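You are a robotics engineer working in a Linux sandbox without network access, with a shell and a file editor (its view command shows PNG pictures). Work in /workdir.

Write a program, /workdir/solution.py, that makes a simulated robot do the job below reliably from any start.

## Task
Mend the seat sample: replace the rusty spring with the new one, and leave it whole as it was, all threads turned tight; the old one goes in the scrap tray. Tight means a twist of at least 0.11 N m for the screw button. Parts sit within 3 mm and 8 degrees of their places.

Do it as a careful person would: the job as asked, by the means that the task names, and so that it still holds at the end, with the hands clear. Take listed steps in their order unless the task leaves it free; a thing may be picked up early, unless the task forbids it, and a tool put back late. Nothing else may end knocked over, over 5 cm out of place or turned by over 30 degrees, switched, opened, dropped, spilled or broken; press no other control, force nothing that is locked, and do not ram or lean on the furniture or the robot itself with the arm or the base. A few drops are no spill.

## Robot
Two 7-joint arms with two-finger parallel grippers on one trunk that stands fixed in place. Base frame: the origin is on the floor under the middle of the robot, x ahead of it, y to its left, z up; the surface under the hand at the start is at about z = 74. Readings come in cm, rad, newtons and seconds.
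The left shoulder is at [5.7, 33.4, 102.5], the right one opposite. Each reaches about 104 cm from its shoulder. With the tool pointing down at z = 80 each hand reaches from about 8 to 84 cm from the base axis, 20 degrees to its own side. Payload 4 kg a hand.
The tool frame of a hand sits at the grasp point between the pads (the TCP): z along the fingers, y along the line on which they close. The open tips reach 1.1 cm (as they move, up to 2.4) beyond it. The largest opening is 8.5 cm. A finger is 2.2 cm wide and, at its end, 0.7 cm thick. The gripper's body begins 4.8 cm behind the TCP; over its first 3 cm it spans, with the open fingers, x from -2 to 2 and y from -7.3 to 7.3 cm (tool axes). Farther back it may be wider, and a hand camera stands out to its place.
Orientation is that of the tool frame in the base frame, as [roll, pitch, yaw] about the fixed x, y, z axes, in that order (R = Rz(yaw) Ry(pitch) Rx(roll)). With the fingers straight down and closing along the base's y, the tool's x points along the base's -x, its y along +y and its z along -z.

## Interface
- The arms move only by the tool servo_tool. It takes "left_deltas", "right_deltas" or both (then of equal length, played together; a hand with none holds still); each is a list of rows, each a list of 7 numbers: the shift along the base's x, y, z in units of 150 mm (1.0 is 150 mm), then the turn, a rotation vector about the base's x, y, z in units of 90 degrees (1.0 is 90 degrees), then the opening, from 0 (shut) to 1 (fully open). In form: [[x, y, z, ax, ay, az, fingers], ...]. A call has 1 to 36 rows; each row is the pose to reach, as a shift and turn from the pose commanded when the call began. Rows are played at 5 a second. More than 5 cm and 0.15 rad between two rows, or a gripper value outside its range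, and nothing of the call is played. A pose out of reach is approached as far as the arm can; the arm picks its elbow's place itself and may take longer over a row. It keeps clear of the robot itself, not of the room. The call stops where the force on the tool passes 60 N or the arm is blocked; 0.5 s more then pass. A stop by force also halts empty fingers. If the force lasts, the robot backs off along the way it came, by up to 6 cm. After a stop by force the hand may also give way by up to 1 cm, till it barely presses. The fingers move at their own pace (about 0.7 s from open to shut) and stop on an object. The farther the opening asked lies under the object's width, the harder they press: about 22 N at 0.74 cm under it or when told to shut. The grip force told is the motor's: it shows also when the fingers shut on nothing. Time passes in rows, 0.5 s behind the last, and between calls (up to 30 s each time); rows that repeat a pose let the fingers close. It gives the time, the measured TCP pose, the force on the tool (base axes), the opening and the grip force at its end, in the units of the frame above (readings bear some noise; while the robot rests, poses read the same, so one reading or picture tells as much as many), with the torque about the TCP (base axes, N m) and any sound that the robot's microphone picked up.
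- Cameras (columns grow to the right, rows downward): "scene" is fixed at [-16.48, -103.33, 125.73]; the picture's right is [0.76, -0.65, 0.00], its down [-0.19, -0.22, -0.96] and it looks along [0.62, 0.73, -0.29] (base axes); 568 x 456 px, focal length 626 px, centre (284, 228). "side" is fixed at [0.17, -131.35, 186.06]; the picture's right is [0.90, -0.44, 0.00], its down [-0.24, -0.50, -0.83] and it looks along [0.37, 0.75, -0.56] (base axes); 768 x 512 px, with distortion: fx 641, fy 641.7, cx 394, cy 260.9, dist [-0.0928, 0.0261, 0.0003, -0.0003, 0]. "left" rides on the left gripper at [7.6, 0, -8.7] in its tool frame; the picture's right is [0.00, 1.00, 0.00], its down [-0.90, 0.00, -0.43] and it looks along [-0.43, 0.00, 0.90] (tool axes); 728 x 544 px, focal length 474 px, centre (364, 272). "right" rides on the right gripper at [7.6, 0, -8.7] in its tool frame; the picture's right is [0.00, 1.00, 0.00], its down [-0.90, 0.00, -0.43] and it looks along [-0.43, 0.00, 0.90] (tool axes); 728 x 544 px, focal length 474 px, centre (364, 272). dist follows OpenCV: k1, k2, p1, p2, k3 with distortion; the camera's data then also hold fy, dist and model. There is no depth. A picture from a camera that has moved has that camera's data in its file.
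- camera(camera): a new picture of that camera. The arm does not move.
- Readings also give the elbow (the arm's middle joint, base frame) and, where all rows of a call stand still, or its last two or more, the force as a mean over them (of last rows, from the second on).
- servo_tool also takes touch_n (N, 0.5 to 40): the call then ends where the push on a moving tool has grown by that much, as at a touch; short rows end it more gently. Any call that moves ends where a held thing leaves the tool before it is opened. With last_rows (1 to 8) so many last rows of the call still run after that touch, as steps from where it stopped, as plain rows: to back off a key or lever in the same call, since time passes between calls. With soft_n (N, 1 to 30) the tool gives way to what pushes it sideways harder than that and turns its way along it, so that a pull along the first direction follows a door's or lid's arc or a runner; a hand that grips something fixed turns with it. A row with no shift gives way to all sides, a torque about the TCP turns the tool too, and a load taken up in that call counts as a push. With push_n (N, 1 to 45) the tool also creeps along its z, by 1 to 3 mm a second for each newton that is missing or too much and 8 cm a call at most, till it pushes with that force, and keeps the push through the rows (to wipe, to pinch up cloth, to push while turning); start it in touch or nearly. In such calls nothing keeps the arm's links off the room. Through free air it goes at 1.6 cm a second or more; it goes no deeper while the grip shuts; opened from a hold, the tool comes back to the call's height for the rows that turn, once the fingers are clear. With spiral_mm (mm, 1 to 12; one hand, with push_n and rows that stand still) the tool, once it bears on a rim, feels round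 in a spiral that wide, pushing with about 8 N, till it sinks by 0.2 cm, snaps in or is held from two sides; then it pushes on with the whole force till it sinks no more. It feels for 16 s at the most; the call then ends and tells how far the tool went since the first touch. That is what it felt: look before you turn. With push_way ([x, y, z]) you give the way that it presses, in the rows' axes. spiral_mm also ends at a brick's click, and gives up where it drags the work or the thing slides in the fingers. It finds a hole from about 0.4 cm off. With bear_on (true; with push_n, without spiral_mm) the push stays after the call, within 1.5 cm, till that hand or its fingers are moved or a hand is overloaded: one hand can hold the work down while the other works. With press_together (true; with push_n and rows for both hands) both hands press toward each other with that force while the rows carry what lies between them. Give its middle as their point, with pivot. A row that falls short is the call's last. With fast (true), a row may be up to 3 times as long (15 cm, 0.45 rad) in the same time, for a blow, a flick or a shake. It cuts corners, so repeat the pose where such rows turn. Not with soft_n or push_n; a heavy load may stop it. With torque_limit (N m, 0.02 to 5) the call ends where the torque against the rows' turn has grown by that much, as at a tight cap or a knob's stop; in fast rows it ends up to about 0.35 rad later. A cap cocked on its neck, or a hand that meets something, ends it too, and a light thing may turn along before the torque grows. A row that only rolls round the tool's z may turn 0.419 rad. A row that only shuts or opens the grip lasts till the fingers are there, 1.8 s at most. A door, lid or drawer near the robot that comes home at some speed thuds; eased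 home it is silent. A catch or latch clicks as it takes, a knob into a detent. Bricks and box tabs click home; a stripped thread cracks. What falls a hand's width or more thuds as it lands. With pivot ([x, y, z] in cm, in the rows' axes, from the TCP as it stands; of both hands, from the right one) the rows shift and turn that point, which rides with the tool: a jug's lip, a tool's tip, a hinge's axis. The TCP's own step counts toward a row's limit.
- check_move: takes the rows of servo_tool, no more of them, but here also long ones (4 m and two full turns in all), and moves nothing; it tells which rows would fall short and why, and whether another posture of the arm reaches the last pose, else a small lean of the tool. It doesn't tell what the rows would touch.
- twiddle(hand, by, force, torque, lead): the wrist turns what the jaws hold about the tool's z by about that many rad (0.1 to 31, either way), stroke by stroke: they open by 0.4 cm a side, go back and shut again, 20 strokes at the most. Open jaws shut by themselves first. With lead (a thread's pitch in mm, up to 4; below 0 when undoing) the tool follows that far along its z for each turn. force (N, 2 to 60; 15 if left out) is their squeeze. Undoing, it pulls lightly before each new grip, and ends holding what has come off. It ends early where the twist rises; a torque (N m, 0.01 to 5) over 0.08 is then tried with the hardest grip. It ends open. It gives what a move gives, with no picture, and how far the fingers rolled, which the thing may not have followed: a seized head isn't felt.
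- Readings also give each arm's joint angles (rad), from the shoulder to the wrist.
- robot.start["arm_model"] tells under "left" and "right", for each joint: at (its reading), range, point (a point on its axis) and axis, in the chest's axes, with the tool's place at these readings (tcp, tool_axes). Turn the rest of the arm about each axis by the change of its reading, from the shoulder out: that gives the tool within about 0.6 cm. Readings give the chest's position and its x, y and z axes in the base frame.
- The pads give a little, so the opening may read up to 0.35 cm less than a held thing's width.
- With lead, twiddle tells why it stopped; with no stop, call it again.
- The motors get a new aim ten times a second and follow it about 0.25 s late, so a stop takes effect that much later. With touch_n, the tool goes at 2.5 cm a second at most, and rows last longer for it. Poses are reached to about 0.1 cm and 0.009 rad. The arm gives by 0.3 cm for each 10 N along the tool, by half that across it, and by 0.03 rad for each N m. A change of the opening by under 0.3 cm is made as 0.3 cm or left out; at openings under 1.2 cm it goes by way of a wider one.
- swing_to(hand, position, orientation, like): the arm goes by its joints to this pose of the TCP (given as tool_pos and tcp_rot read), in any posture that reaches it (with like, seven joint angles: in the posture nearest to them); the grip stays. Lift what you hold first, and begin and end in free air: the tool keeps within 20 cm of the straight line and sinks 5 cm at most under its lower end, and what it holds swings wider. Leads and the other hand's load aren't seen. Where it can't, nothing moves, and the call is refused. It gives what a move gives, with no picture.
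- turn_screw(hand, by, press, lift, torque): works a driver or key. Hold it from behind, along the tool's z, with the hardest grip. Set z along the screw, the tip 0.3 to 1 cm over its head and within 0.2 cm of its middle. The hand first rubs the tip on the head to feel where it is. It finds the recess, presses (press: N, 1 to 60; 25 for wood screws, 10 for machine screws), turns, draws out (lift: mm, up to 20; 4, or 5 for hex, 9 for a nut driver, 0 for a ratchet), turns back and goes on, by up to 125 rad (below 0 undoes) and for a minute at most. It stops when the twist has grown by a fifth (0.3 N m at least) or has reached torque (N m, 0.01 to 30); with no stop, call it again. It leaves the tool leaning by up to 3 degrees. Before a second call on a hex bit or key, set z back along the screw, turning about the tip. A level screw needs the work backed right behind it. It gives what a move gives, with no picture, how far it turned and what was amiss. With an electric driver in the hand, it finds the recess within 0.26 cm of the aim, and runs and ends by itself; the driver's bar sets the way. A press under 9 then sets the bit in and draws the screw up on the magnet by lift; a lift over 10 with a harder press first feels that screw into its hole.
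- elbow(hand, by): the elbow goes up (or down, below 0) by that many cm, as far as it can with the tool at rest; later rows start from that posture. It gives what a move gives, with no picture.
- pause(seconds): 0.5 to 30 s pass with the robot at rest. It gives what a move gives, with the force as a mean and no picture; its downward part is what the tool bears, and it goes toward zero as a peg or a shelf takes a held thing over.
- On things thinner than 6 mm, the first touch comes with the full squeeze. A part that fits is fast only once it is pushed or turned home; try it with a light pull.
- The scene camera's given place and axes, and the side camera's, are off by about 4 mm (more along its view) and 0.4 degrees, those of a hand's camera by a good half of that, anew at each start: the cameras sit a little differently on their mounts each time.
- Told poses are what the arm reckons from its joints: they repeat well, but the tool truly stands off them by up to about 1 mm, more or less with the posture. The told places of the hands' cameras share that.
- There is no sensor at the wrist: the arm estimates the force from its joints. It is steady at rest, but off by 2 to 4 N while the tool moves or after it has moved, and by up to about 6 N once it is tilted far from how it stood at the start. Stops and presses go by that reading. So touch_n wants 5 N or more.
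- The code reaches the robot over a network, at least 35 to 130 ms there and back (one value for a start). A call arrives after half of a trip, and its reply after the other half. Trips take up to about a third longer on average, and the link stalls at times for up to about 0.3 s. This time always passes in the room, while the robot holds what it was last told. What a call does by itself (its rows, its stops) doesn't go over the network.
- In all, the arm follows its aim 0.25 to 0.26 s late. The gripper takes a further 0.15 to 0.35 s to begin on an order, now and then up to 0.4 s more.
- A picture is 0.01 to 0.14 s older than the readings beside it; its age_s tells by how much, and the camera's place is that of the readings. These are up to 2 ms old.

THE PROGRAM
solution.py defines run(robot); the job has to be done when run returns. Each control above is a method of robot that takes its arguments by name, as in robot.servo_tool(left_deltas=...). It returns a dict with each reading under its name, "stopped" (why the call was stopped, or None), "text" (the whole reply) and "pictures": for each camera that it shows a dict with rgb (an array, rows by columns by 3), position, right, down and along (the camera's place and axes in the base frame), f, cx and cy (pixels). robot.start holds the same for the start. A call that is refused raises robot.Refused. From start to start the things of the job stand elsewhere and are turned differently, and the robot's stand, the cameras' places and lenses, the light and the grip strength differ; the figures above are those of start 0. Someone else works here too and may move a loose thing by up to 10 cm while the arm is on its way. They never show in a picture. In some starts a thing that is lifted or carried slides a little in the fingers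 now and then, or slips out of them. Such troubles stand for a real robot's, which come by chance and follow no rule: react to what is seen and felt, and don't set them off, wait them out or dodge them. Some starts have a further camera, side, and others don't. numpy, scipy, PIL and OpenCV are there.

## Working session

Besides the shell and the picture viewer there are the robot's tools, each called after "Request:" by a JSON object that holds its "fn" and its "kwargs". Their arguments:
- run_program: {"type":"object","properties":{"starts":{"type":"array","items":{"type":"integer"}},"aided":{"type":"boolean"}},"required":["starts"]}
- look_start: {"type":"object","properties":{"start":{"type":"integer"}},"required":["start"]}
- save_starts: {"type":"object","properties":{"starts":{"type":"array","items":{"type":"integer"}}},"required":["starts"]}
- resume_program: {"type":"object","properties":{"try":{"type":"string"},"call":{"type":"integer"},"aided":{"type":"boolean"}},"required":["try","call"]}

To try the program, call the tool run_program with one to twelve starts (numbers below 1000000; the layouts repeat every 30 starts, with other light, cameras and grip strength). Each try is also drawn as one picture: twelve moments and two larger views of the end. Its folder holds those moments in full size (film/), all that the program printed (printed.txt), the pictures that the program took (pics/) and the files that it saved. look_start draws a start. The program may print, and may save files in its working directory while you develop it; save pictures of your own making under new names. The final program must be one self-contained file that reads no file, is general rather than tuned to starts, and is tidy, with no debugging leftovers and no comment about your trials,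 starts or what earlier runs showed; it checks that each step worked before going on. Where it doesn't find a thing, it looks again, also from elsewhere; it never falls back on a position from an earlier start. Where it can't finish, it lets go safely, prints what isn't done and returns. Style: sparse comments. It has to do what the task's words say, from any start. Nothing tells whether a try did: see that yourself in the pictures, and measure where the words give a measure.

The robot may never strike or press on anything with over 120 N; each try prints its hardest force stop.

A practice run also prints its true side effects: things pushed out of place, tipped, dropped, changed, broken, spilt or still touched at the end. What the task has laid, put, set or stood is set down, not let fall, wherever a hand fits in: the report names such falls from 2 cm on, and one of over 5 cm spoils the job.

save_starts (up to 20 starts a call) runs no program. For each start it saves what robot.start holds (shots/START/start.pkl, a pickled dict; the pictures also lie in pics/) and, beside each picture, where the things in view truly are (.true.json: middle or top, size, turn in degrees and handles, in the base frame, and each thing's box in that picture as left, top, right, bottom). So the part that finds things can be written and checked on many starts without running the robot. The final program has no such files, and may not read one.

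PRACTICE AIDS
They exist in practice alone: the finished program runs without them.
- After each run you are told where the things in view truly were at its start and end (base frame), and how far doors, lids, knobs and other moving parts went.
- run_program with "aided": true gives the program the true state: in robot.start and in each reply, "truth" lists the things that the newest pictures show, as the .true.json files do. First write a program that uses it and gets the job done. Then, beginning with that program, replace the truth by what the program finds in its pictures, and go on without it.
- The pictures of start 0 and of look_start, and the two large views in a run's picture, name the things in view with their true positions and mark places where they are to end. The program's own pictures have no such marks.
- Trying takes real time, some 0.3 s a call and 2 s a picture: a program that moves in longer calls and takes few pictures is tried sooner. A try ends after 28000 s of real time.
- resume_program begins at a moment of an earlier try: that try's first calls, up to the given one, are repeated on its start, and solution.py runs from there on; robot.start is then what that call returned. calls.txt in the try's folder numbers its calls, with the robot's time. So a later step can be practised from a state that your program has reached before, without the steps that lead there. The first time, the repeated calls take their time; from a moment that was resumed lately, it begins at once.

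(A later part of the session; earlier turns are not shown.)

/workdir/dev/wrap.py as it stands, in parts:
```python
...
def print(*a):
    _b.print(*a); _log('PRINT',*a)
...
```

```bash
cd /workdir && cat dev/build.py dev/wrap.py dev/mock.py dev/ed.py dev/off.py
```

```text
"""build.py final | dev [last] | resume RUN first [last] ; env EXP=file adds an experiment"""
import sys,glob,os
src=''.join(open(f).read() for f in sorted(glob.glob('/workdir/src/[a-y]_*.py')))
a=sys.argv[1:]
if a[0]!='final':
    state,first,last=(None,0,int(a[1]) if len(a)>1 else None) if a[0]=='dev' else (a[1],int(a[2]),int(a[3]) if len(a)>3 else None)
    src+=f'\nSTATE,FIRST,LAST,EXPERIMENT={state!r},{first},{last},None\n'+open('/workdir/dev/wrap.py').read()
    if os.environ.get('EXP'): src+=open(os.environ['EXP']).read()
    if state: os.system(f"grep '==== step {first} ' /workdir/runs/{state}/log.txt")
compile(src,'solution.py','exec'); open('/workdir/solution.py','w').write(src); print(len(src.split('\n')),'lines')


# ---- development wrapper
import builtins as _b, pickle as _pk, time as _t, os as _os, traceback as _tb
np.set_printoptions(precision=2,suppress=True,linewidth=250)
_T0=_t.time(); _N=[0]; _TRUTH={}; _HELD={}; _PIC=[None]
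def _log(*a):
    with open('log.txt','a') as f: _b.print(*a,file=f)
def print(*a):
    _b.print(*a); _log('PRINT',*a)
_call=Arm.call
def _c(self,control,**kw):
    try: r=_call(self,control,**kw)
    except Exception as e:
        _N[0]+=0; _log('REFUSED',control,e); raise
    _N[0]+=1; h=self.name; L=self.readings
    rows=kw.get(h+'_deltas'); opt={k:v for k,v in kw.items() if not k.endswith('deltas') and k not in('hand','camera')}
    if control=='camera':
        _PIC[0]=_N[0]; _log(f"#{_N[0]} pic {h}")
        _pk.dump(dict(cam={k:v for k,v in r['pictures'][h].items() if k!='rgb'},tool=(self.pose.p,self.pose.R),width=self.width,mount=self.mount and (self.mount.p,self.mount.R),wood=self.wood,hand=h,truth=r.get('truth'),hold=self.load and (self.load.name,self.hold.p,self.hold.R)),open(f'v{_N[0]}.pkl','wb'))
    else:
        d=f"n={len(rows)} d={np.array(rows[-1][:3])*15} a={np.array(rows[-1][3:6])*np.pi/2} o={rows[-1][6]*8.5:.1f}" if rows else control
        _log(f"#{_N[0]}[{L['time']:.0f}|{_t.time()-_T0:.0f}] {h[0]} {d} {opt or ''} -> {self.pose.p} h={self.heading:.2f} q7={self.read('joint angles')[6]:.2f} el={self.read('elbow')[1]:.0f} F={self.read('force')} Tz={self.read('torque')[2]} w={self.width} gf={self.read('gripper_force')}",'STOP' if r.get('stopped') else '')
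        extra=[l for l in r['text'].split('\n') if l and not l.startswith(('time','left_','right_','chest','hardest','stops so far','left joints allow','right joints allow'))]
        if extra: _log('     ~',' | '.join(extra)[:260])
    if self.load and r.get('truth'):
        key={'right button':'screw button','left button':'screw button'}.get(self.load.name,self.load.name)
        ts=[t for t in r['truth'] if t['name']==key and 'tilt' in t]
        if ts:
            t=min(ts,key=lambda t:np.linalg.norm(t['centre']-self.pose.p)); c=self.pose.inverse()(t['centre']); o=_HELD.get(h)
            if o is None or np.linalg.norm(c-o[0])>.3 or abs(t['tilt']-o[1])>3: _log('     H',key,c,'tilt',t['tilt'],'' if o is None else 'CHANGED'); _HELD[h]=(c,t['tilt'])
    else: _HELD[h]=None
    if control=='camera':
        for t in [t for t in r.get('truth') or [] if 'centre' in t and 'tilt' in t]:
            k=t['name']; v=(tuple(t['centre']),t['yaw'],t['tilt']); S=_TRUTH.setdefault(k,set())
            if v not in S and k not in('frame block',) and 'card' not in k:
                if _N[0]>6 or 'spring' in k or 'cover' in k: _log('     T',k,*v,t['foot_top_z'][0])
                S.add(v)
    return r
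Arm.call=_c
def _trace(cls,name,show):
    f=getattr(cls,name) if cls else globals()[name]
    def g(*a,**k):
        r=f(*a,**k); _log('    ',name,show(r,*a,**k)); return r
    setattr(cls,name,g) if cls else globals().__setitem__(name,g)
def _ps(P): return f"{P.p} h={np.degrees(P.heading):.2f} tilt={np.degrees(P.tilt):.2f}" if P else 'None'
for _cls in(Part,Round,Pad): _trace(_cls,'fit_resting',lambda r,s,v,st,*a,**k:f"{s.name} {_ps(r.pose)} moved={r.pose.p-st.p} m={r.match:.2f}/{r.sure:.2f} s={r.seen:.2f}")
for _cls in(Pad,Round): _trace(_cls,'fit_held',lambda r,s,v,st,*a,**k:f"{s.name} hold={(v.tool.inverse()*r.pose).p} rot={np.degrees(turn_vector((v.tool.inverse()*r.pose).R@np.diag([1,-1,-1])))} world={_ps(r.pose)} m={r.match:.2f} s={r.seen:.2f}")
_trace(Pad,'fit_between',lambda r,s,v:f"{s.name} {_ps(r.pose)} moved={r.pose.p-s.pose.p} m={r.match:.2f}")
_trace(None,'find_rod',lambda r,v,g,*a,**k:f"{r} moved={None if r is None else r-g}")
_trace(None,'find_mount',lambda r,v:r and f"{r.p} {turn_vector(r.R)*1000}")
_trace(Job,'free_spot',lambda r,s,a,p,*x,**k:f"{p.name} {_ps(r)} rel={r.p-s.sample.p}")
_trace(Job,'inspect',lambda r,s,*a,**k:_ps(s.sample))
_trace(Job,'feel_table',lambda r,s,*a,**k:s.table.top)
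_trace(Job,'ease',lambda r,s,l,z,c:f"{s.left.load.name[:4]} to {l:.2f} size {z} lag {r-l} slip {s.left.hold(s.left.load.pinch)[2]-(s.left.load.grip-s.left.load.pinch)[2]:.2f} pitch {np.degrees(turn_vector(s.left.hold.R@np.diag([1,-1,-1])))[1]:.1f} gf {s.left.read('gripper_force')}")
_trace(Job,'hangs',lambda r,s,*a:r)
_trace(Arm,'tug',lambda r,s,*a,**k:r)
def _save(job,path):
    robot=job.left.robot
    for a in job.arms: a.robot=None
    pics=job.left.readings.pop('pictures',None)
    def enc(o):
        if isinstance(o,Pose): return ('Pose',o.p,o.R)
        if isinstance(o,Part): return ('Part',o.name)
        if isinstance(o,list): return ('list',[enc(x) for x in o])
        return ('raw',o)
    skip=('arms','left','right','table','pads','buttons','parts','rusty','spring','tray')
    st=dict(job={k:enc(v) for k,v in job.__dict__.items() if k not in skip},table=job.table.__dict__,n=_N[0],arm_model=job.left.readings['arm_model'],
        parts={p.name:{k:enc(v) for k,v in p.__dict__.items() if k not in('solid','grip','wide','tight','colour','height','level')} for p in job.parts},
        arms=[{k:enc(getattr(a,k)) for k in('opening','mount','wood','load','hold')} for a in job.arms])
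    _pk.dump(st,open(path,'wb'))
    for a in job.arms: a.robot=robot
def _load(robot,path):
    st=_pk.load(open(path,'rb')); robot.start.setdefault('arm_model',st['arm_model']); job=Job(robot)
    def dec(e):
        if e[0]=='Pose': return Pose(e[1],e[2])
        if e[0]=='Part': return [p for p in job.parts if p.name==e[1]][0]
        if e[0]=='list': return [dec(x) for x in e[1]]
        return e[1]
    for k,v in st['job'].items(): setattr(job,k,dec(v))
    job.table.__dict__.update(st['table']); _N[0]=st['n']
    for p in job.parts:
        for k,v in st['parts'][p.name].items(): setattr(p,k,dec(v))
    for a,d in zip(job.arms,st['arms']):
        for k,v in d.items(): setattr(a,k,dec(v))
    return job
_persist=Job.persist
def _p(self,title,step,arguments):
    k=[s[0] for s in _steps(self)].index(title)
    _log(f'==== step {k} {title} at call {_N[0]}'); _save(self,f'state{k}.pkl')
    return _persist(self,title,step,arguments)
Job.persist=_p
_steps=Job.steps
Job.steps=lambda self:_steps(self)[FIRST:LAST]
def run(robot):
    job=_load(robot,f'/workdir/runs/{STATE}/state{FIRST}.pkl') if STATE else Job(robot)
    try: EXPERIMENT(job) if EXPERIMENT else job.work()
    except Exception:
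        _log(_tb.format_exc()); _b.print(_tb.format_exc()[-600:])
    _log('END',_N[0],job.left.readings['time'],_t.time()-_T0)
"""dry run of solution.py against a crude mock: catches python errors and refused rows only"""
import pickle,sys,os,numpy as np,shutil
from scipy.spatial.transform import Rotation as Ro
S=int(sys.argv[1]) if len(sys.argv)>1 else 0; chaos=float(sys.argv[2]) if len(sys.argv)>2 else 0
rng=np.random.default_rng(int(sys.argv[3]) if len(sys.argv)>3 else 0)
shutil.rmtree('/tmp/mock',ignore_errors=True); os.makedirs('/tmp/mock'); os.chdir('/tmp/mock')
G={'__name__':'sol'}; import types; m=types.ModuleType('sol'); sys.modules['sol']=m; G=m.__dict__
exec(compile(open('/workdir/solution.py').read(),'/workdir/solution.py','exec'),G)
class Rb:
    class Refused(Exception): pass
    def __init__(s):
        s.start=pickle.load(open(f'/workdir/shots/{S}/start.pkl','rb')); s.r={k:v for k,v in s.start.items() if k not in('pictures','arm_model')}; s.moved=0; s.turns=0; s.n=0
    def R(s,h): return Ro.from_euler('xyz',s.r[h+'_tcp_rot']).as_matrix()
    def reply(s,stop=None): s.n+=1; return dict(s.r,stopped=stop,text='')
    def servo_tool(s,left_deltas=None,right_deltas=None,**o):
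        h='left' if left_deltas else 'right'; D=np.array(left_deltas or right_deltas); assert len(D)<=36,len(D)
        d=np.diff(np.r_[np.zeros((1,7)),D],axis=0); assert np.linalg.norm(d[:,:3],axis=1).max()*15<=5 and 0<=D[:,6].min() and D[:,6].max()<=1
        a=np.linalg.norm(d[:,3:6],axis=1).max()*np.pi/2; assert a<=.15 or (a<=.419 and abs(d[:,3:5]).max()<1e-3),a
        job=JOB[0]; arm=getattr(job,h); p=np.array(s.r[h+'_tool_pos']); sh=D[-1,:3]*15; stop=None; roll=D[-1,5]*np.pi/2
        part=arm.load
        if part and 'button' in part.name and abs(p[2]-95.6)<.8 and abs(abs(p[1]-job.sample.p[1])-12.8)<1:
            if abs(roll)>.1: part.mock=getattr(part,'mock',0)+roll/6.283
            if getattr(part,'mock',0)<-.1 and 'torque_limit' in o: stop='torque'; part.mock=-.1
            if getattr(part,'mock',0)<6 and abs(sh[2])>.2 and abs(sh[2])<.35 and len(D)==1: sh=sh*0
        if o.get('touch_n') and not part and p[2]+sh[2]<74+G['finger_reach'](D[-1,6]*8.5): sh[2]=74+G['finger_reach'](0)-p[2]; stop='touch'
        if o.get('touch_n') and rng.random()<chaos: sh*=.5; stop='touch'
        b0=arm.bearing(p); s.r[h+'_tool_pos']=list(p+sh); s.r[h+'_tcp_rot']=list(Ro.from_matrix(Ro.from_rotvec(D[-1,3:6]*np.pi/2).as_matrix()@s.R(h)).as_euler('xyz'))
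        q=list(s.r[h+'_joint angles']); q[6]+=-arm.side*(roll-(arm.bearing(p+sh)-b0)); s.r[h+'_joint angles']=q
        s.r[h+'_gripper_width']=D[-1,6]*8.5+(.6 if part and rng.random()>chaos/10 else 0); s.r['time']+=.2*len(D)+.6; s.r[h+'_gripper_force']=10*(s.r[h+'_gripper_width']>D[-1,6]*8.5+.1)
        if arm.slack(p+sh)<-.3: print('mock: beyond reach',h,(p+sh).round(1))
        return s.reply(stop)
    def elbow(s,hand,by): return s.reply()
    def pause(s,**k): return s.reply()
    def twiddle(s,hand,**k): s.r[hand+'_gripper_width']=4.6; return dict(s.reply('twist'),text='stopped: the twist at the wrist rose to the torque asked for')
    def camera(s,camera):
        p=dict(s.start['pictures'][camera]); R0=Ro.from_euler('xyz',s.start[camera+'_tcp_rot']).as_matrix(); R=s.R(camera)@R0.T
        p['position']=R@(np.array(p['position'])-s.start[camera+'_tool_pos'])+s.r[camera+'_tool_pos']
        for k in('right','down','along'): p[k]=R@np.array(p[k])
        return dict(s.reply(),pictures={camera:p})
rb=Rb(); JOB=[None]; init=G['Job'].__init__
def ini(self,robot): init(self,robot); JOB[0]=self
G['Job'].__init__=ini
fit=G['fit']; at_start=lambda v:any(np.allclose(v.tool.p,rb.start[h+'_tool_pos'],atol=.05) for h in('left','right'))
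def ff(views,start,*a,**k):
    r=fit(views,start,*a,**k)
    if all(map(at_start,views)): return r
    m=.95 if rng.random()>chaos else .2; return G['Fit'](start,m,m,1.0)
G['fit']=ff
carve=G['Table'].carve; G['Table'].carve=lambda s,v: carve(s,v) if at_start(v) else None
def fr(self): self.slot=2.7; self.place_sample(self.sample)
G['Job'].find_rusty=fr
G['run'](rb); print('mock done',rb.n,round(rb.r['time']))
def sub(f,a,b):
    f='/workdir/src/'+f; s=open(f).read(); assert s.count(a)==1,(f,a[:60],s.count(a)); open(f,'w').write(s.replace(a,b))
def between(f,a,b,new):
    f='/workdir/src/'+f; s=open(f).read(); assert s.count(a)==1,(f,a[:60],s.count(a)); i=s.index(a); j=s.index(b,i+1) if b else len(s); open(f,'w').write(s[:i]+new+s[j:])
A,B,C,D,E,F='a_geom.py','b_see.py','c_parts.py','d_map.py','e_arm.py','f_job.py'
import pickle,json,glob,sys,os
src=''.join(open(f).read() for f in sorted(glob.glob('/workdir/src/[a-y]_*.py')))
open('/tmp/whole.py','w').write(src)
exec(compile(src,'/tmp/whole.py','exec'))
np.set_printoptions(precision=3,suppress=True,linewidth=200)
_View=View
def View(p,tool,w,mount,wood):
    if np.linalg.norm(mount.p)<2: mount=mount*tool.inverse()*Pose(p['position'],np.transpose([p[k] for k in('right','down','along')]))
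    return _View(p,tool,w,mount,wood)
def toolof(r,h): return Pose(r[h+'_tool_pos'],Rotation.from_euler('xyz',r[h+'_tcp_rot']).as_matrix())
def startview(s,h,mount=Pose()):
    st=pickle.load(open(f'/workdir/shots/{s}/start.pkl','rb')); p=st['pictures'][h]
    return View(p,toolof(st,h),st[h+'_gripper_width'],mount,table_colour(p['rgb']))
def starttruth(s):
    T=[]
    for c in('left','right','scene','side'):
        f=f'/workdir/shots/{s}/pics/000_{c}.true.json'
        if os.path.exists(f):
            for t in json.load(open(f))['things']:
                if not any(u['name']==t['name'] and u['centre']==t['centre'] for u in T): T.append(t)
    return T
def oldview(path,s,mount=Pose(),h='left'):
    p=pickle.load(open('/workdir/runs/'+path+'.pkl','rb')); st=pickle.load(open(f'/workdir/shots/{s}/start.pkl','rb'))
    v=View(p,toolof(p['read'],h),p['read'][h+'_gripper_width'],mount,table_colour(st['pictures'][h]['rgb'])); v.truth=p['truth']; v.read=p['read']
    return v
def canvas(v,s=1,gamma=1): return cv2.resize((255*(v.rgb[...,::-1]/255)**gamma).astype(np.uint8),None,fx=s,fy=s,interpolation=cv2.INTER_CUBIC)
def dots(im,uv,s=1,c=(0,0,255),r=1):
    for u in uv:
        if abs(u).max()<3000: cv2.circle(im,tuple(np.round(((u+.5)*s-.5)*16).astype(int)),int(r*16),c,-1,cv2.LINE_AA,4)
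def overlay(v,pose,model,s=1,im=None,c=(0,0,255),gamma=1,nar=0):
    im=canvas(v,s,gamma) if im is None else im
    pose=pose*Pose(R=np.diag([1,1-nar,1]))
    for e in model(v,pose): dots(im,v.project(pose(e.points)),s,c)
    return im
def grid(ims,cols,out='/tmp/m.png',scale=1):
    h=max(i.shape[0] for i in ims);w=max(i.shape[1] for i in ims)
    M=np.zeros((-(-len(ims)//cols)*h,cols*w,3),np.uint8)
    for k,i in enumerate(ims): M[k//cols*h:k//cols*h+i.shape[0],k%cols*w:k%cols*w+i.shape[1]]=i
    cv2.imwrite(out,cv2.resize(M,None,fx=scale,fy=scale,interpolation=cv2.INTER_AREA))
def around(im,v,X,r,s):
    u=((v.project(np.array(X,float))+.5)*s).astype(int)+600; im=cv2.copyMakeBorder(im,600,600,600,600,0)
    u=np.clip(u,r,[im.shape[1]-r,im.shape[0]-r])
    return im[u[1]-r:u[1]+r,u[0]-r:u[0]+r]
PAL={'wood':(120,180,220),'yellow':(0,255,255),'pink':(200,120,255),'blue':(255,100,0),'green':(0,200,0),'grey':(200,200,200),'rust':(0,80,200),'red':(0,0,255)}
def classes(v):
    im=np.zeros(v.rgb.shape,np.uint8)
    for k,c in PAL.items(): im[v.mask(k)>0]=c
    im[v.open==0]//=3
    return im
_M={}
def mount_of(s,h='left'):
    if (s,h) not in _M: _M[s,h]=find_mount(startview(s,h))
    return _M[s,h]
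def runview(run,n):
    d=pickle.load(open(f'/workdir/runs/{run}/v{n}.pkl','rb')); p=dict(d['cam'])
    ns=sorted(int(os.path.basename(f)[1:-4]) for f in glob.glob(f'/workdir/runs/{run}/v*.pkl'))
    fs=[f for f in sorted(glob.glob(f'/workdir/runs/{run}/pics/*.png')) if not os.path.basename(f).startswith('000')]
    fs.sort(key=lambda f:int(os.path.basename(f).split('_')[0])); f=[fs[-len(ns):][ns.index(n)]]
    p['rgb']=cv2.imread(f[0])[...,::-1].copy()
    M=Pose(*d['mount']) if d['mount'] else Pose()
    if d['mount'] and np.linalg.norm(M.p)<2:
        for k in ns:
            e=pickle.load(open(f'/workdir/runs/{run}/v{k}.pkl','rb'))
            if e['hand']==d['hand']: M=M*Pose(*e['tool']).inverse()*Pose(e['cam']['position'],np.transpose([e['cam'][k] for k in('right','down','along')])); break
    v=View(p,Pose(*d['tool']),d['width'],M,d['wood'] if d['wood'] is not None else table_colour(p['rgb'])); v.truth=d['truth']; v.hold=d['hold']; v.width=d['width']
    return v
class _Rb: pass
def newjob(s=0):
    r=_Rb(); r.start=pickle.load(open(f'/workdir/shots/{s}/start.pkl','rb')); return Job(r)

import re
def logged(run,pat):
    """(picture number, step, line) of log lines that match"""
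    n=st=None
    for l in open(f'/workdir/runs/{run}/log.txt'):
        m=re.match(r'#(\d+) pic',l)
        if m: n=int(m[1])
        if l.startswith('==== step'): st=int(l.split()[2])
        if re.search(pat,l): yield n,st,l
def vec(l,k=0): return np.array(re.findall(r'\[(.*?)\]',l)[k].split(),float)
def posed(l): return upright(vec(l),np.radians(float(re.search(r'h=(\S+)',l)[1])))
def loadjob(run,k):
    st=pickle.load(open(f'/workdir/runs/{run}/state{k}.pkl','rb')); job=newjob(0)
    def dec(e):
        if e[0]=='Pose': return Pose(e[1],e[2])
        if e[0]=='Part': return [p for p in job.parts if p.name==e[1]][0]
        if e[0]=='list': return [dec(x) for x in e[1]]
        return e[1]
    for k,v in st['job'].items(): setattr(job,k,dec(v))
    job.table.__dict__.update(st['table'])
    for p in job.parts:
        for k,v in st['parts'][p.name].items(): setattr(p,k,dec(v))
    return job
```

```bash
cd /workdir && cat dev/x3.py dev/drops.py dev/show.py /tmp/f1.py; ls; ls tries 2>/dev/null | tail -30; cat dev/lg.sh dev/sl.sh dev/raw.sh dev/ev.sh
```

```text
# drop each part once on its way and take pictures of where it lands
import random as _r
class Dropped(Exception): pass
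_play=Arm.play; _ARM=[None]
def _pl(self,steps,**o):
    if _ARM[0] is None or not self.load or len(steps)<=_ARM[0]:
        if _ARM[0] is not None and self.load: _ARM[0]-=len(steps)
        return _play(self,steps,**o)
    k=_ARM[0]; _ARM[0]=None; steps=steps[:k+3]
    rows=[[*map(float,np.r_[np.divide(s,15),np.divide(v,np.pi/2)]),(self.opening if i<k else min(8.5,self.width+1.0))/8.5] for i,(s,v) in enumerate(steps)]
    self.call('servo_tool',**{self.name+'_deltas':rows}); self.opening=rows[-1][6]*8.5; self.aim=self.pose; self.load=None
    raise Dropped
Arm.play=_pl
_lift=Job.lift
def _lf(self,arm):
    _lift(self,arm); n={Pad:9,Button:11,Spring:22}[type(arm.load)]; _ARM[0]=_r.randrange(n)
Job.lift=_lf
def EXPERIMENT(job):
    _r.seed(round(job.left.readings['left_tool_pos'][0]*100)); job.survey()
    for (title,step,args),part in zip(job.steps()[1:9],job.buttons+job.pads[::-1]+[job.rusty,job.spring]):
        _log('====','step',0,title)
        try: step(*args); _log('NODROP',part.name); _ARM[0]=None; continue
        except Dropped: pass
        except Setback as e:
            _log('SETBACK',e); _ARM[0]=None; job.left.let_go(8.5); job.right.let_go(8.5); job.left.rise(99); return
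        arm=max(job.arms,key=lambda a:np.linalg.norm(a.pose.p-a.shoulder-(30,-a.side,8))); p=arm.pose.p; _log('DROP',part.name,p,'call',_N[0])
        arm.call('pause',seconds=2); arm.fingers(8.5)
        for h in(1.57,-1.0):
            job.travel(arm,pointing_down(arm.drawn_in(np.r_[p[:2]+6*np.array([np.cos(h),np.sin(h)]),107]),h)); arm.look()
        for k,x,y,z,h in LOOKOUTS[:3]:
            job.travel(job.left,pointing_down(job.left.drawn_in(np.r_[job.sample.p[:2]+(x,y),74+z]),h)); job.left.look()
        _log('ENDDROP'); part.pose=None
        if isinstance(part,Pad):
            t=[t for t in job.left.readings.get('truth',[]) if t['name']==part.name]
            if t and t[0]['centre'][2]>84:
                _log('ONSAMPLE')
                if t[0]['tilt']>8 or abs(t[0]['centre'][0]-job.sample.p[0])>.5: return
                job.fitted.append(part); Job.lift=_lift
                try: job.remove_pad(part)
                except Setback as e: _log('SETBACK',e); job.left.let_go(7); job.left.rise(99); return
                Job.lift=_lf
exec(open('/workdir/dev/off.py').read())
DROPS=[]
for run in sorted(os.path.basename(r) for r in glob.glob('/workdir/runs/022*')):
    cur=None
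    for l in open(f'/workdir/runs/{run}/log.txt'):
        if l.startswith('DROP'): cur=dict(run=run,name=l[5:l.index('[')].strip(),p=vec(l),pics=[]); DROPS.append(cur)
        elif l.startswith('ENDDROP'): cur=None
        elif cur and re.match(r'#(\d+) pic',l): cur['pics'].append(int(re.match(r'#(\d+) pic',l)[1]))
for d in DROPS:
    key={'right button':'screw button','left button':'screw button','new spring':'spring'}.get(d['name'],d['name']); ts=[]
    for n in d['pics']:
        for t in pickle.load(open(f"/workdir/runs/{d['run']}/v{n}.pkl",'rb'))['truth']:
            if t['name']==key and not any(u['centre']==t['centre'] for u in ts): ts.append(t)
    d['truth']=ts
pickle.dump(DROPS,open('/tmp/drops.pkl','wb'))
print(DROPS[0]['truth'][0])
for k,d in enumerate(DROPS):
    ts=sorted(d['truth'],key=lambda t:np.linalg.norm(t['centre'][:2]-d['p'][:2]))
    if 'button' in d['name']: ts=[t for t in ts if abs(t['centre'][2]-93.4)>.3]
    if d['name']=='new spring': ts=ts[:2]
    print(k,d['run'][9:],d['name'],d['p'].round(0),[(*t['centre'],t['yaw'],t['tilt']) for t in ts[:2]])
exec(open('/workdir/dev/off.py').read())
D=pickle.load(open('/tmp/drops.pkl','rb')); ims=[]
for a in sys.argv[1:]:
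    k,j=map(int,a.split(':')); d=D[k]; v=runview(d['run'],d['pics'][j]); im=canvas(v); cv2.putText(im,a,(10,30),0,1,(0,0,255),2); ims.append(im)
grid(ims,3,scale=0.62)
exec(open('/workdir/dev/off.py').read())
import time
from multiprocessing import Pool
D=pickle.load(open('/tmp/drops.pkl','rb'))
def scored_places(views, part, levels, near, count=3):
    half = int(np.abs(part.solid[:, :2]).max() / CELL) + 12
    kernels=[]
    for heading in part.headings():
        inner = footprint(upright((0, 0, 0), heading)(part.solid), -half * CELL, (2 * half + 1,) * 2)
        ring = cv2.dilate(inner, disc(2.5)) - cv2.dilate(inner, disc(1.0))
        kernels.append(inner / inner.sum() - 0.6 * ring / ring.sum())
    scores=[]
    for level in levels:
        z = level + part.height / 2
        seen = sum(from_above(view, view.open, z) for view in views)
        votes = sum(from_above(view, view.open * (2 * view.mask(part.colour) - 1), z) for view in views)/np.maximum(seen,1)
        scores.append([cv2.filter2D(votes,-1,k,borderType=cv2.BORDER_CONSTANT) for k in kernels])
    scores=np.array(scores); scores[:,:,np.linalg.norm(CELLS-near[:2],axis=2)>16]=0; out=[]
    while len(out)<count and scores.max()>.2:
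        l,k,i,j=np.unravel_index(np.argmax(scores),scores.shape)
        out.append((scores.max(),upright((*CELLS[i,j],levels[l]),part.headings()[k])))
        scores[:,:,np.linalg.norm(CELLS-CELLS[i,j],axis=2)<3]=0
    return out
def attitudes(part):
    if isinstance(part,Pad): return [(r,0,0) for r in(0,.6,-.6,np.pi/2)]
    return [(0,0,0)]+([(np.pi,0,0)] if isinstance(part,Button) else [])+list(lathe([(0,np.pi/2)],8))[:8 if isinstance(part,Button) else 4]
def one(k):
    d=D[k]; job=newjob(0); part=[p for p in job.parts if p.name==d['name']][0]; t0=time.time()
    views=[runview(d['run'],d['pics'][j]) for j in SEL]
    ts=[t for t in d['truth']]; 
    if not ts: return f'{k} no truth'
    fits=[]
    for sc,place in scored_places(views,part,74+np.arange(0,21.1,1.5),d['p']):
        for a in attitudes(part):
            spread=(1,1,1,.3,.1,.1,HELD) if isinstance(part,Pad) else (1,1,1,.3,.3,HELD,HELD)
            f=fit(views,place*leaning(part.pinch,a),part.model,spread,part.reaches,part.pinch); fits.append((f.sure*min(1,f.seen/.6),f,sc,a))
    if not fits: return f'{k} {part.name} nothing'
    fits.sort(key=lambda x:-x[0]); s,f,sc,a=fits[0]; c=f.pose(part.pinch); t=min(ts,key=lambda t:np.linalg.norm(t['centre']-c))
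    tilt=np.degrees(np.arccos(f.pose.R[2,2]))
    other=[x[0] for x in fits if np.linalg.norm(x[1].pose(part.pinch)-c)>.7 or abs(x[1].pose.R[:,2]@f.pose.R[:,2])<.95 or isinstance(part,Button) and x[1].pose.R[:,2]@f.pose.R[:,2]<0]
    return f"{k:2d} {part.name[:10]:10s} sc={sc:.2f} sure={s:.2f} m={f.match:.2f} seen={f.seen:.2f} next={max(other+[0]):.2f} err={(c-t['centre']).round(1)} tilt={tilt:.0f}/{t['tilt']} h={np.degrees(f.pose.heading)%180:.0f}/{t['yaw']%180:.0f} {time.time()-t0:.1f}s"
SEL=eval(sys.argv[1])
if __name__=='__main__':
    cv2.setNumThreads(1)
    with Pool(os.cpu_count()) as P:
        for l in P.imap(one,range(len(D))): print(l)
dev
pics
runs
shots
solution.py
src
start0
#!/bin/bash
# lg.sh RUN [from-step] [to-step] : events only
awk -v a="${2:-0}" -v b="${3:-99}" '/^==== step/{s=$3} s>=a&&s<=b' /workdir/runs/$1/log.txt | grep -v 'approached as far as the arm can: row 1$' | grep -E "${P:-^====|PRINT|STOP|fit_|find_|free_spot|inspect|feel|REFUSED|END|Error|  T }" | cut -c1-${W:-175}
#!/bin/bash
# sl.sh RUN from to : compact slide view
awk -v a="${2:-0}" -v b="${3:-99}" '/^==== step/{s=$3} s>=a&&s<=b' /workdir/runs/$1/log.txt | python3 -c "
import sys,re
o=''
for l in sys.stdin:
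    m=re.match(r'\s+ease (\w+) to (\S+) size (\S+) lag \[(.*?)\] slip (\S+) pitch (\S+) gf (\S+)',l)
    if m: a,b=map(float,m[4].split()); o+=f\" {float(m[2]):.1f}{'' if m[3]=='0.0' else '~'}({a:.1f},{b:.1f} s{float(m[5]):.1f} p{float(m[6]):.0f})\".replace('0.','.')
    elif l.startswith('===='): o+='\n'+l[5:].strip()+':'
    elif l.startswith('PRINT'): o+=' !'+l.split(': ')[-1].strip()[-30:]+'\n   '
    elif 'CHANGED' in l and len(sys.argv)>1: o+=' H'+l.strip()[2:-8]
print(o)" $4
#!/bin/bash
# raw.sh RUN firstcall lastcall
awk -v a="$2" -v b="$3" '/^#[0-9]+/{n=substr($1,2)+0} n>=a&&n<=b' /workdir/runs/$1/log.txt | grep -v "approached as far" | sed -E 's/\[[0-9]+\|[0-9]+\]//; s/q7=[^ ]* el=[^ ]* //; s/ Tz=[^ ]*//; s/ +/ /g; s/\[ /[/g; s/a=\[-?0\. -?0\. -?0\. ?\] //; s/ foam pad| pad//g; s/.touch_n.: /t/; s/; the commanded.*//' | grep -vE "${V:-^#[0-9]+ pic}" | cut -c1-${W:-170}
#!/bin/bash
# ev.sh RUN pattern before after [nth]: raw log around the nth PRINT matching
n=$(awk -v p="$2" -v k="${5:-1}" '/^#[0-9]+/{n=substr($1,2)+0} /PRINT/ && $0~p {if(++c==k){print n; exit}}' /workdir/runs/$1/log.txt)
bash /workdir/dev/raw.sh $1 $((n-$3)) $((n+$4))
```

```bash
cd /workdir && cat dev/x4.py | head -60; python3 - <<'E'
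import pickle,numpy as np
np.set_printoptions(precision=2,suppress=True,linewidth=200)
s=pickle.load(open('/workdir/shots/0/start.pkl','rb'))
print(np.array(s['arm_model']['left']['range']).T); print(np.array(s['arm_model']['right']['range']).T)
for k in (0,1,2,5,6,8,28,101,118):
    try: s=pickle.load(open(f'/workdir/shots/{k}/start.pkl','rb'))
    except: continue
    print(k,np.array(s['left_joint angles']),s['left_tool_pos'],np.array(s['right_joint angles']))
D=pickle.load(open('/tmp/drops.pkl','rb'))
for k,d in enumerate(D):
    ts=sorted(d['truth'],key=lambda t:np.linalg.norm(t['centre'][:2]-d['p'][:2]))
    print(k,d['run'][9:],d['name'][:9],[(*np.round(t['centre']).astype(int).tolist(),round(t['yaw']),round(t['tilt'])) for t in ts[:1]],end=' | ' if k%2==0 else '\n')
E
```

```text
def pull(job,pad,push,dist):
    arm=job.left; arm.fingers(0.0)
    tip=pad.pose((13.0,0,pad.height)); R=pointing_down((0,0,0),pad.pose.heading).R@turn((0,-0.1,0))
    tool=Pose(tip,R)*Pose((0,0,-finger_reach(0)))+0.1*UP
    job.travel(arm,pointing_down(tool.p+8*UP,pad.pose.heading)); arm.reach(tool+1.5*UP); arm.look()
    arm.go(tool+-1*UP,step=.2,touch_n=5); arm.look()
    way=pad.pose.R[:,0]
    arm.play([(dist*t*way,np.zeros(3)) for t in ramp(10)],push_n=push,push_way=[0,0,-1]); arm.look()
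    arm.reach(arm.pose+3*UP); arm.reach(pointing_down(arm.pose.p+8*UP,pad.pose.heading)); job.locate(arm,pad)
def EXPERIMENT(job):
    pull(job,job.pads[3],4,-3); pull(job,job.pads[3],8,3)
    pad=job.pads[2]; job.stack=job.free_spot(job.left,pad,job.sample.p)+-1.8*UP
    job.remove_pad(pad); pull(job,pad,4,3); pull(job,pad,8,-3)
    job.remove_pad(job.pads[1]); pull(job,job.pads[1],4,3)
[[-3.05 -2.2  -3.05  0.03 -3.05 -2.04 -3.05]
 [ 3.05  2.2   3.05  2.53  3.05  2.04  3.05]]
[[-3.05 -2.2  -3.05  0.03 -3.05 -2.04 -3.05]
 [ 3.05  2.2   3.05  2.53  3.05  2.04  3.05]]
0 [-0.66  0.34 -1.36  1.39  0.33  1.67  2.48] [40.21, 22.3, 114.78] [ 0.23  0.34 -0.43  1.23  0.14  1.6   2.51]
1 [ 0.01  0.21 -0.45  1.53  0.09  1.43  2.68] [41.85, 19.04, 108.34] [ 0.13  0.36 -0.57  1.35  0.19  1.49  2.46]
2 [ 0.07  0.01 -0.12  1.47  0.    1.66  2.96] [37.13, 27.13, 116.31] [ 0.19  0.36 -0.5   1.25  0.17  1.57  2.48]
5 [ 2.21 -0.51  1.33  1.55  0.5   1.71  2.29] [38.91, 24.62, 113.23] [ 0.36  0.4  -0.33  1.27  0.13  1.49  2.46]
6 [ 1.76 -0.4   1.09  1.5   0.36  1.81  2.53] [34.45, 30.5, 118.35] [ 0.7   0.32 -0.09  1.44  0.03  1.38  2.35]
8 [ 1.99 -0.37  1.62  1.55  0.37  1.57  2.78] [42.23, 34.25, 111.23] [ 0.72  0.27 -0.04  1.29  0.01  1.58  2.39]
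28 [ 1.41 -0.18  1.08  1.57  0.16  1.66  2.82] [35.23, 29.55, 115.79] [ 0.75  0.27  0.01  1.23 -0.01  1.64  2.4 ]
101 [ 2.   -0.43  1.52  1.48  0.43  1.68  2.7 ] [42.25, 34.16, 113.67] [ 0.59  0.14 -0.05  1.35  0.01  1.65  2.5 ]
118 [ 2.04 -0.61  1.03  1.55  0.54  1.89  2.23] [35.16, 29.65, 116.45] [ 0.67  0.2  -0.01  1.31  0.    1.63  2.46]
0 60 right but [(65, -22, 75, -79, 180)] | 1 60 left butt [(73, 27, 75, 3, 0)]
2 60 cover pad [(52, 9, 76, -91, 148)] | 3 60 soft foam [(47, 9, 75, -91, 0)]
4 60 firm foam [(60, 9, 93, -91, 8)] | 5 62 right but [(56, -7, 75, -68, 0)]
6 62 left butt [(56, 40, 75, 2, 0)] | 7 62 cover pad [(41, 13, 75, -90, 0)]
8 62 soft foam [(41, 13, 77, -88, 0)] | 9 65 right but [(47, -20, 75, -50, 0)]
10 65 left butt [(62, 38, 75, -11, 0)] | 11 65 cover pad [(66, 19, 92, -90, 0)]
12 65 soft foam [(50, 19, 77, -88, 0)] | 13 65 firm foam [(52, 19, 78, -90, 0)]
14 65 felt pad [(59, 19, 76, -90, 136)] | 15 65 rusty spr [(60, 20, 81, -122, 71)]
16 65 new sprin [(66, 27, 83, -90, 0)] | 17 71 right but [(60, 1, 94, -3, 0)]
18 71 left butt [(58, 40, 75, -7, 0)] | 19 71 cover pad [(48, 10, 75, -103, 0)]
20 71 soft foam [(60, 14, 92, -90, 6)] | 21 73 right but [(57, -18, 75, -42, 0)]
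22 73 left butt [(55, 34, 75, -10, 0)] | 23 73 cover pad [(66, 16, 75, -90, 0)]
24 73 soft foam [(69, 17, 77, -90, 0)] | 25 73 firm foam [(64, 13, 77, -90, 33)]
26 73 felt pad [(78, 18, 75, -92, 180)] | 27 73 rusty spr [(41, -20, 78, -89, 56)]
28 73 new sprin [(56, 11, 83, -158, 0)] | 29 76 right but [(61, -20, 75, -37, 180)]
30 76 left butt [(60, 21, 94, -1, 0)] | 31 76 cover pad [(48, 8, 75, -94, 0)]
32 82 right but [(47, 1, 75, 0, 0)] | 33 82 left butt [(74, 28, 75, -33, 0)]
34 82 cover pad [(62, 23, 92, -135, 0)] | 35 87 right but [(55, -8, 75, -26, 0)]
36 87 left butt [(66, 29, 75, -9, 0)] | 37 87 cover pad [(48, 14, 76, -90, 31)]
38 87 soft foam [(42, 14, 75, -90, 0)] | 39 87 firm foam [(42, 14, 76, -89, 0)]
40 87 felt pad [(41, 14, 78, -91, 0)] | 41 87 rusty spr [(43, -17, 77, -82, 0)]
42 87 new sprin [(55, 16, 83, 57, 0)] | 
```

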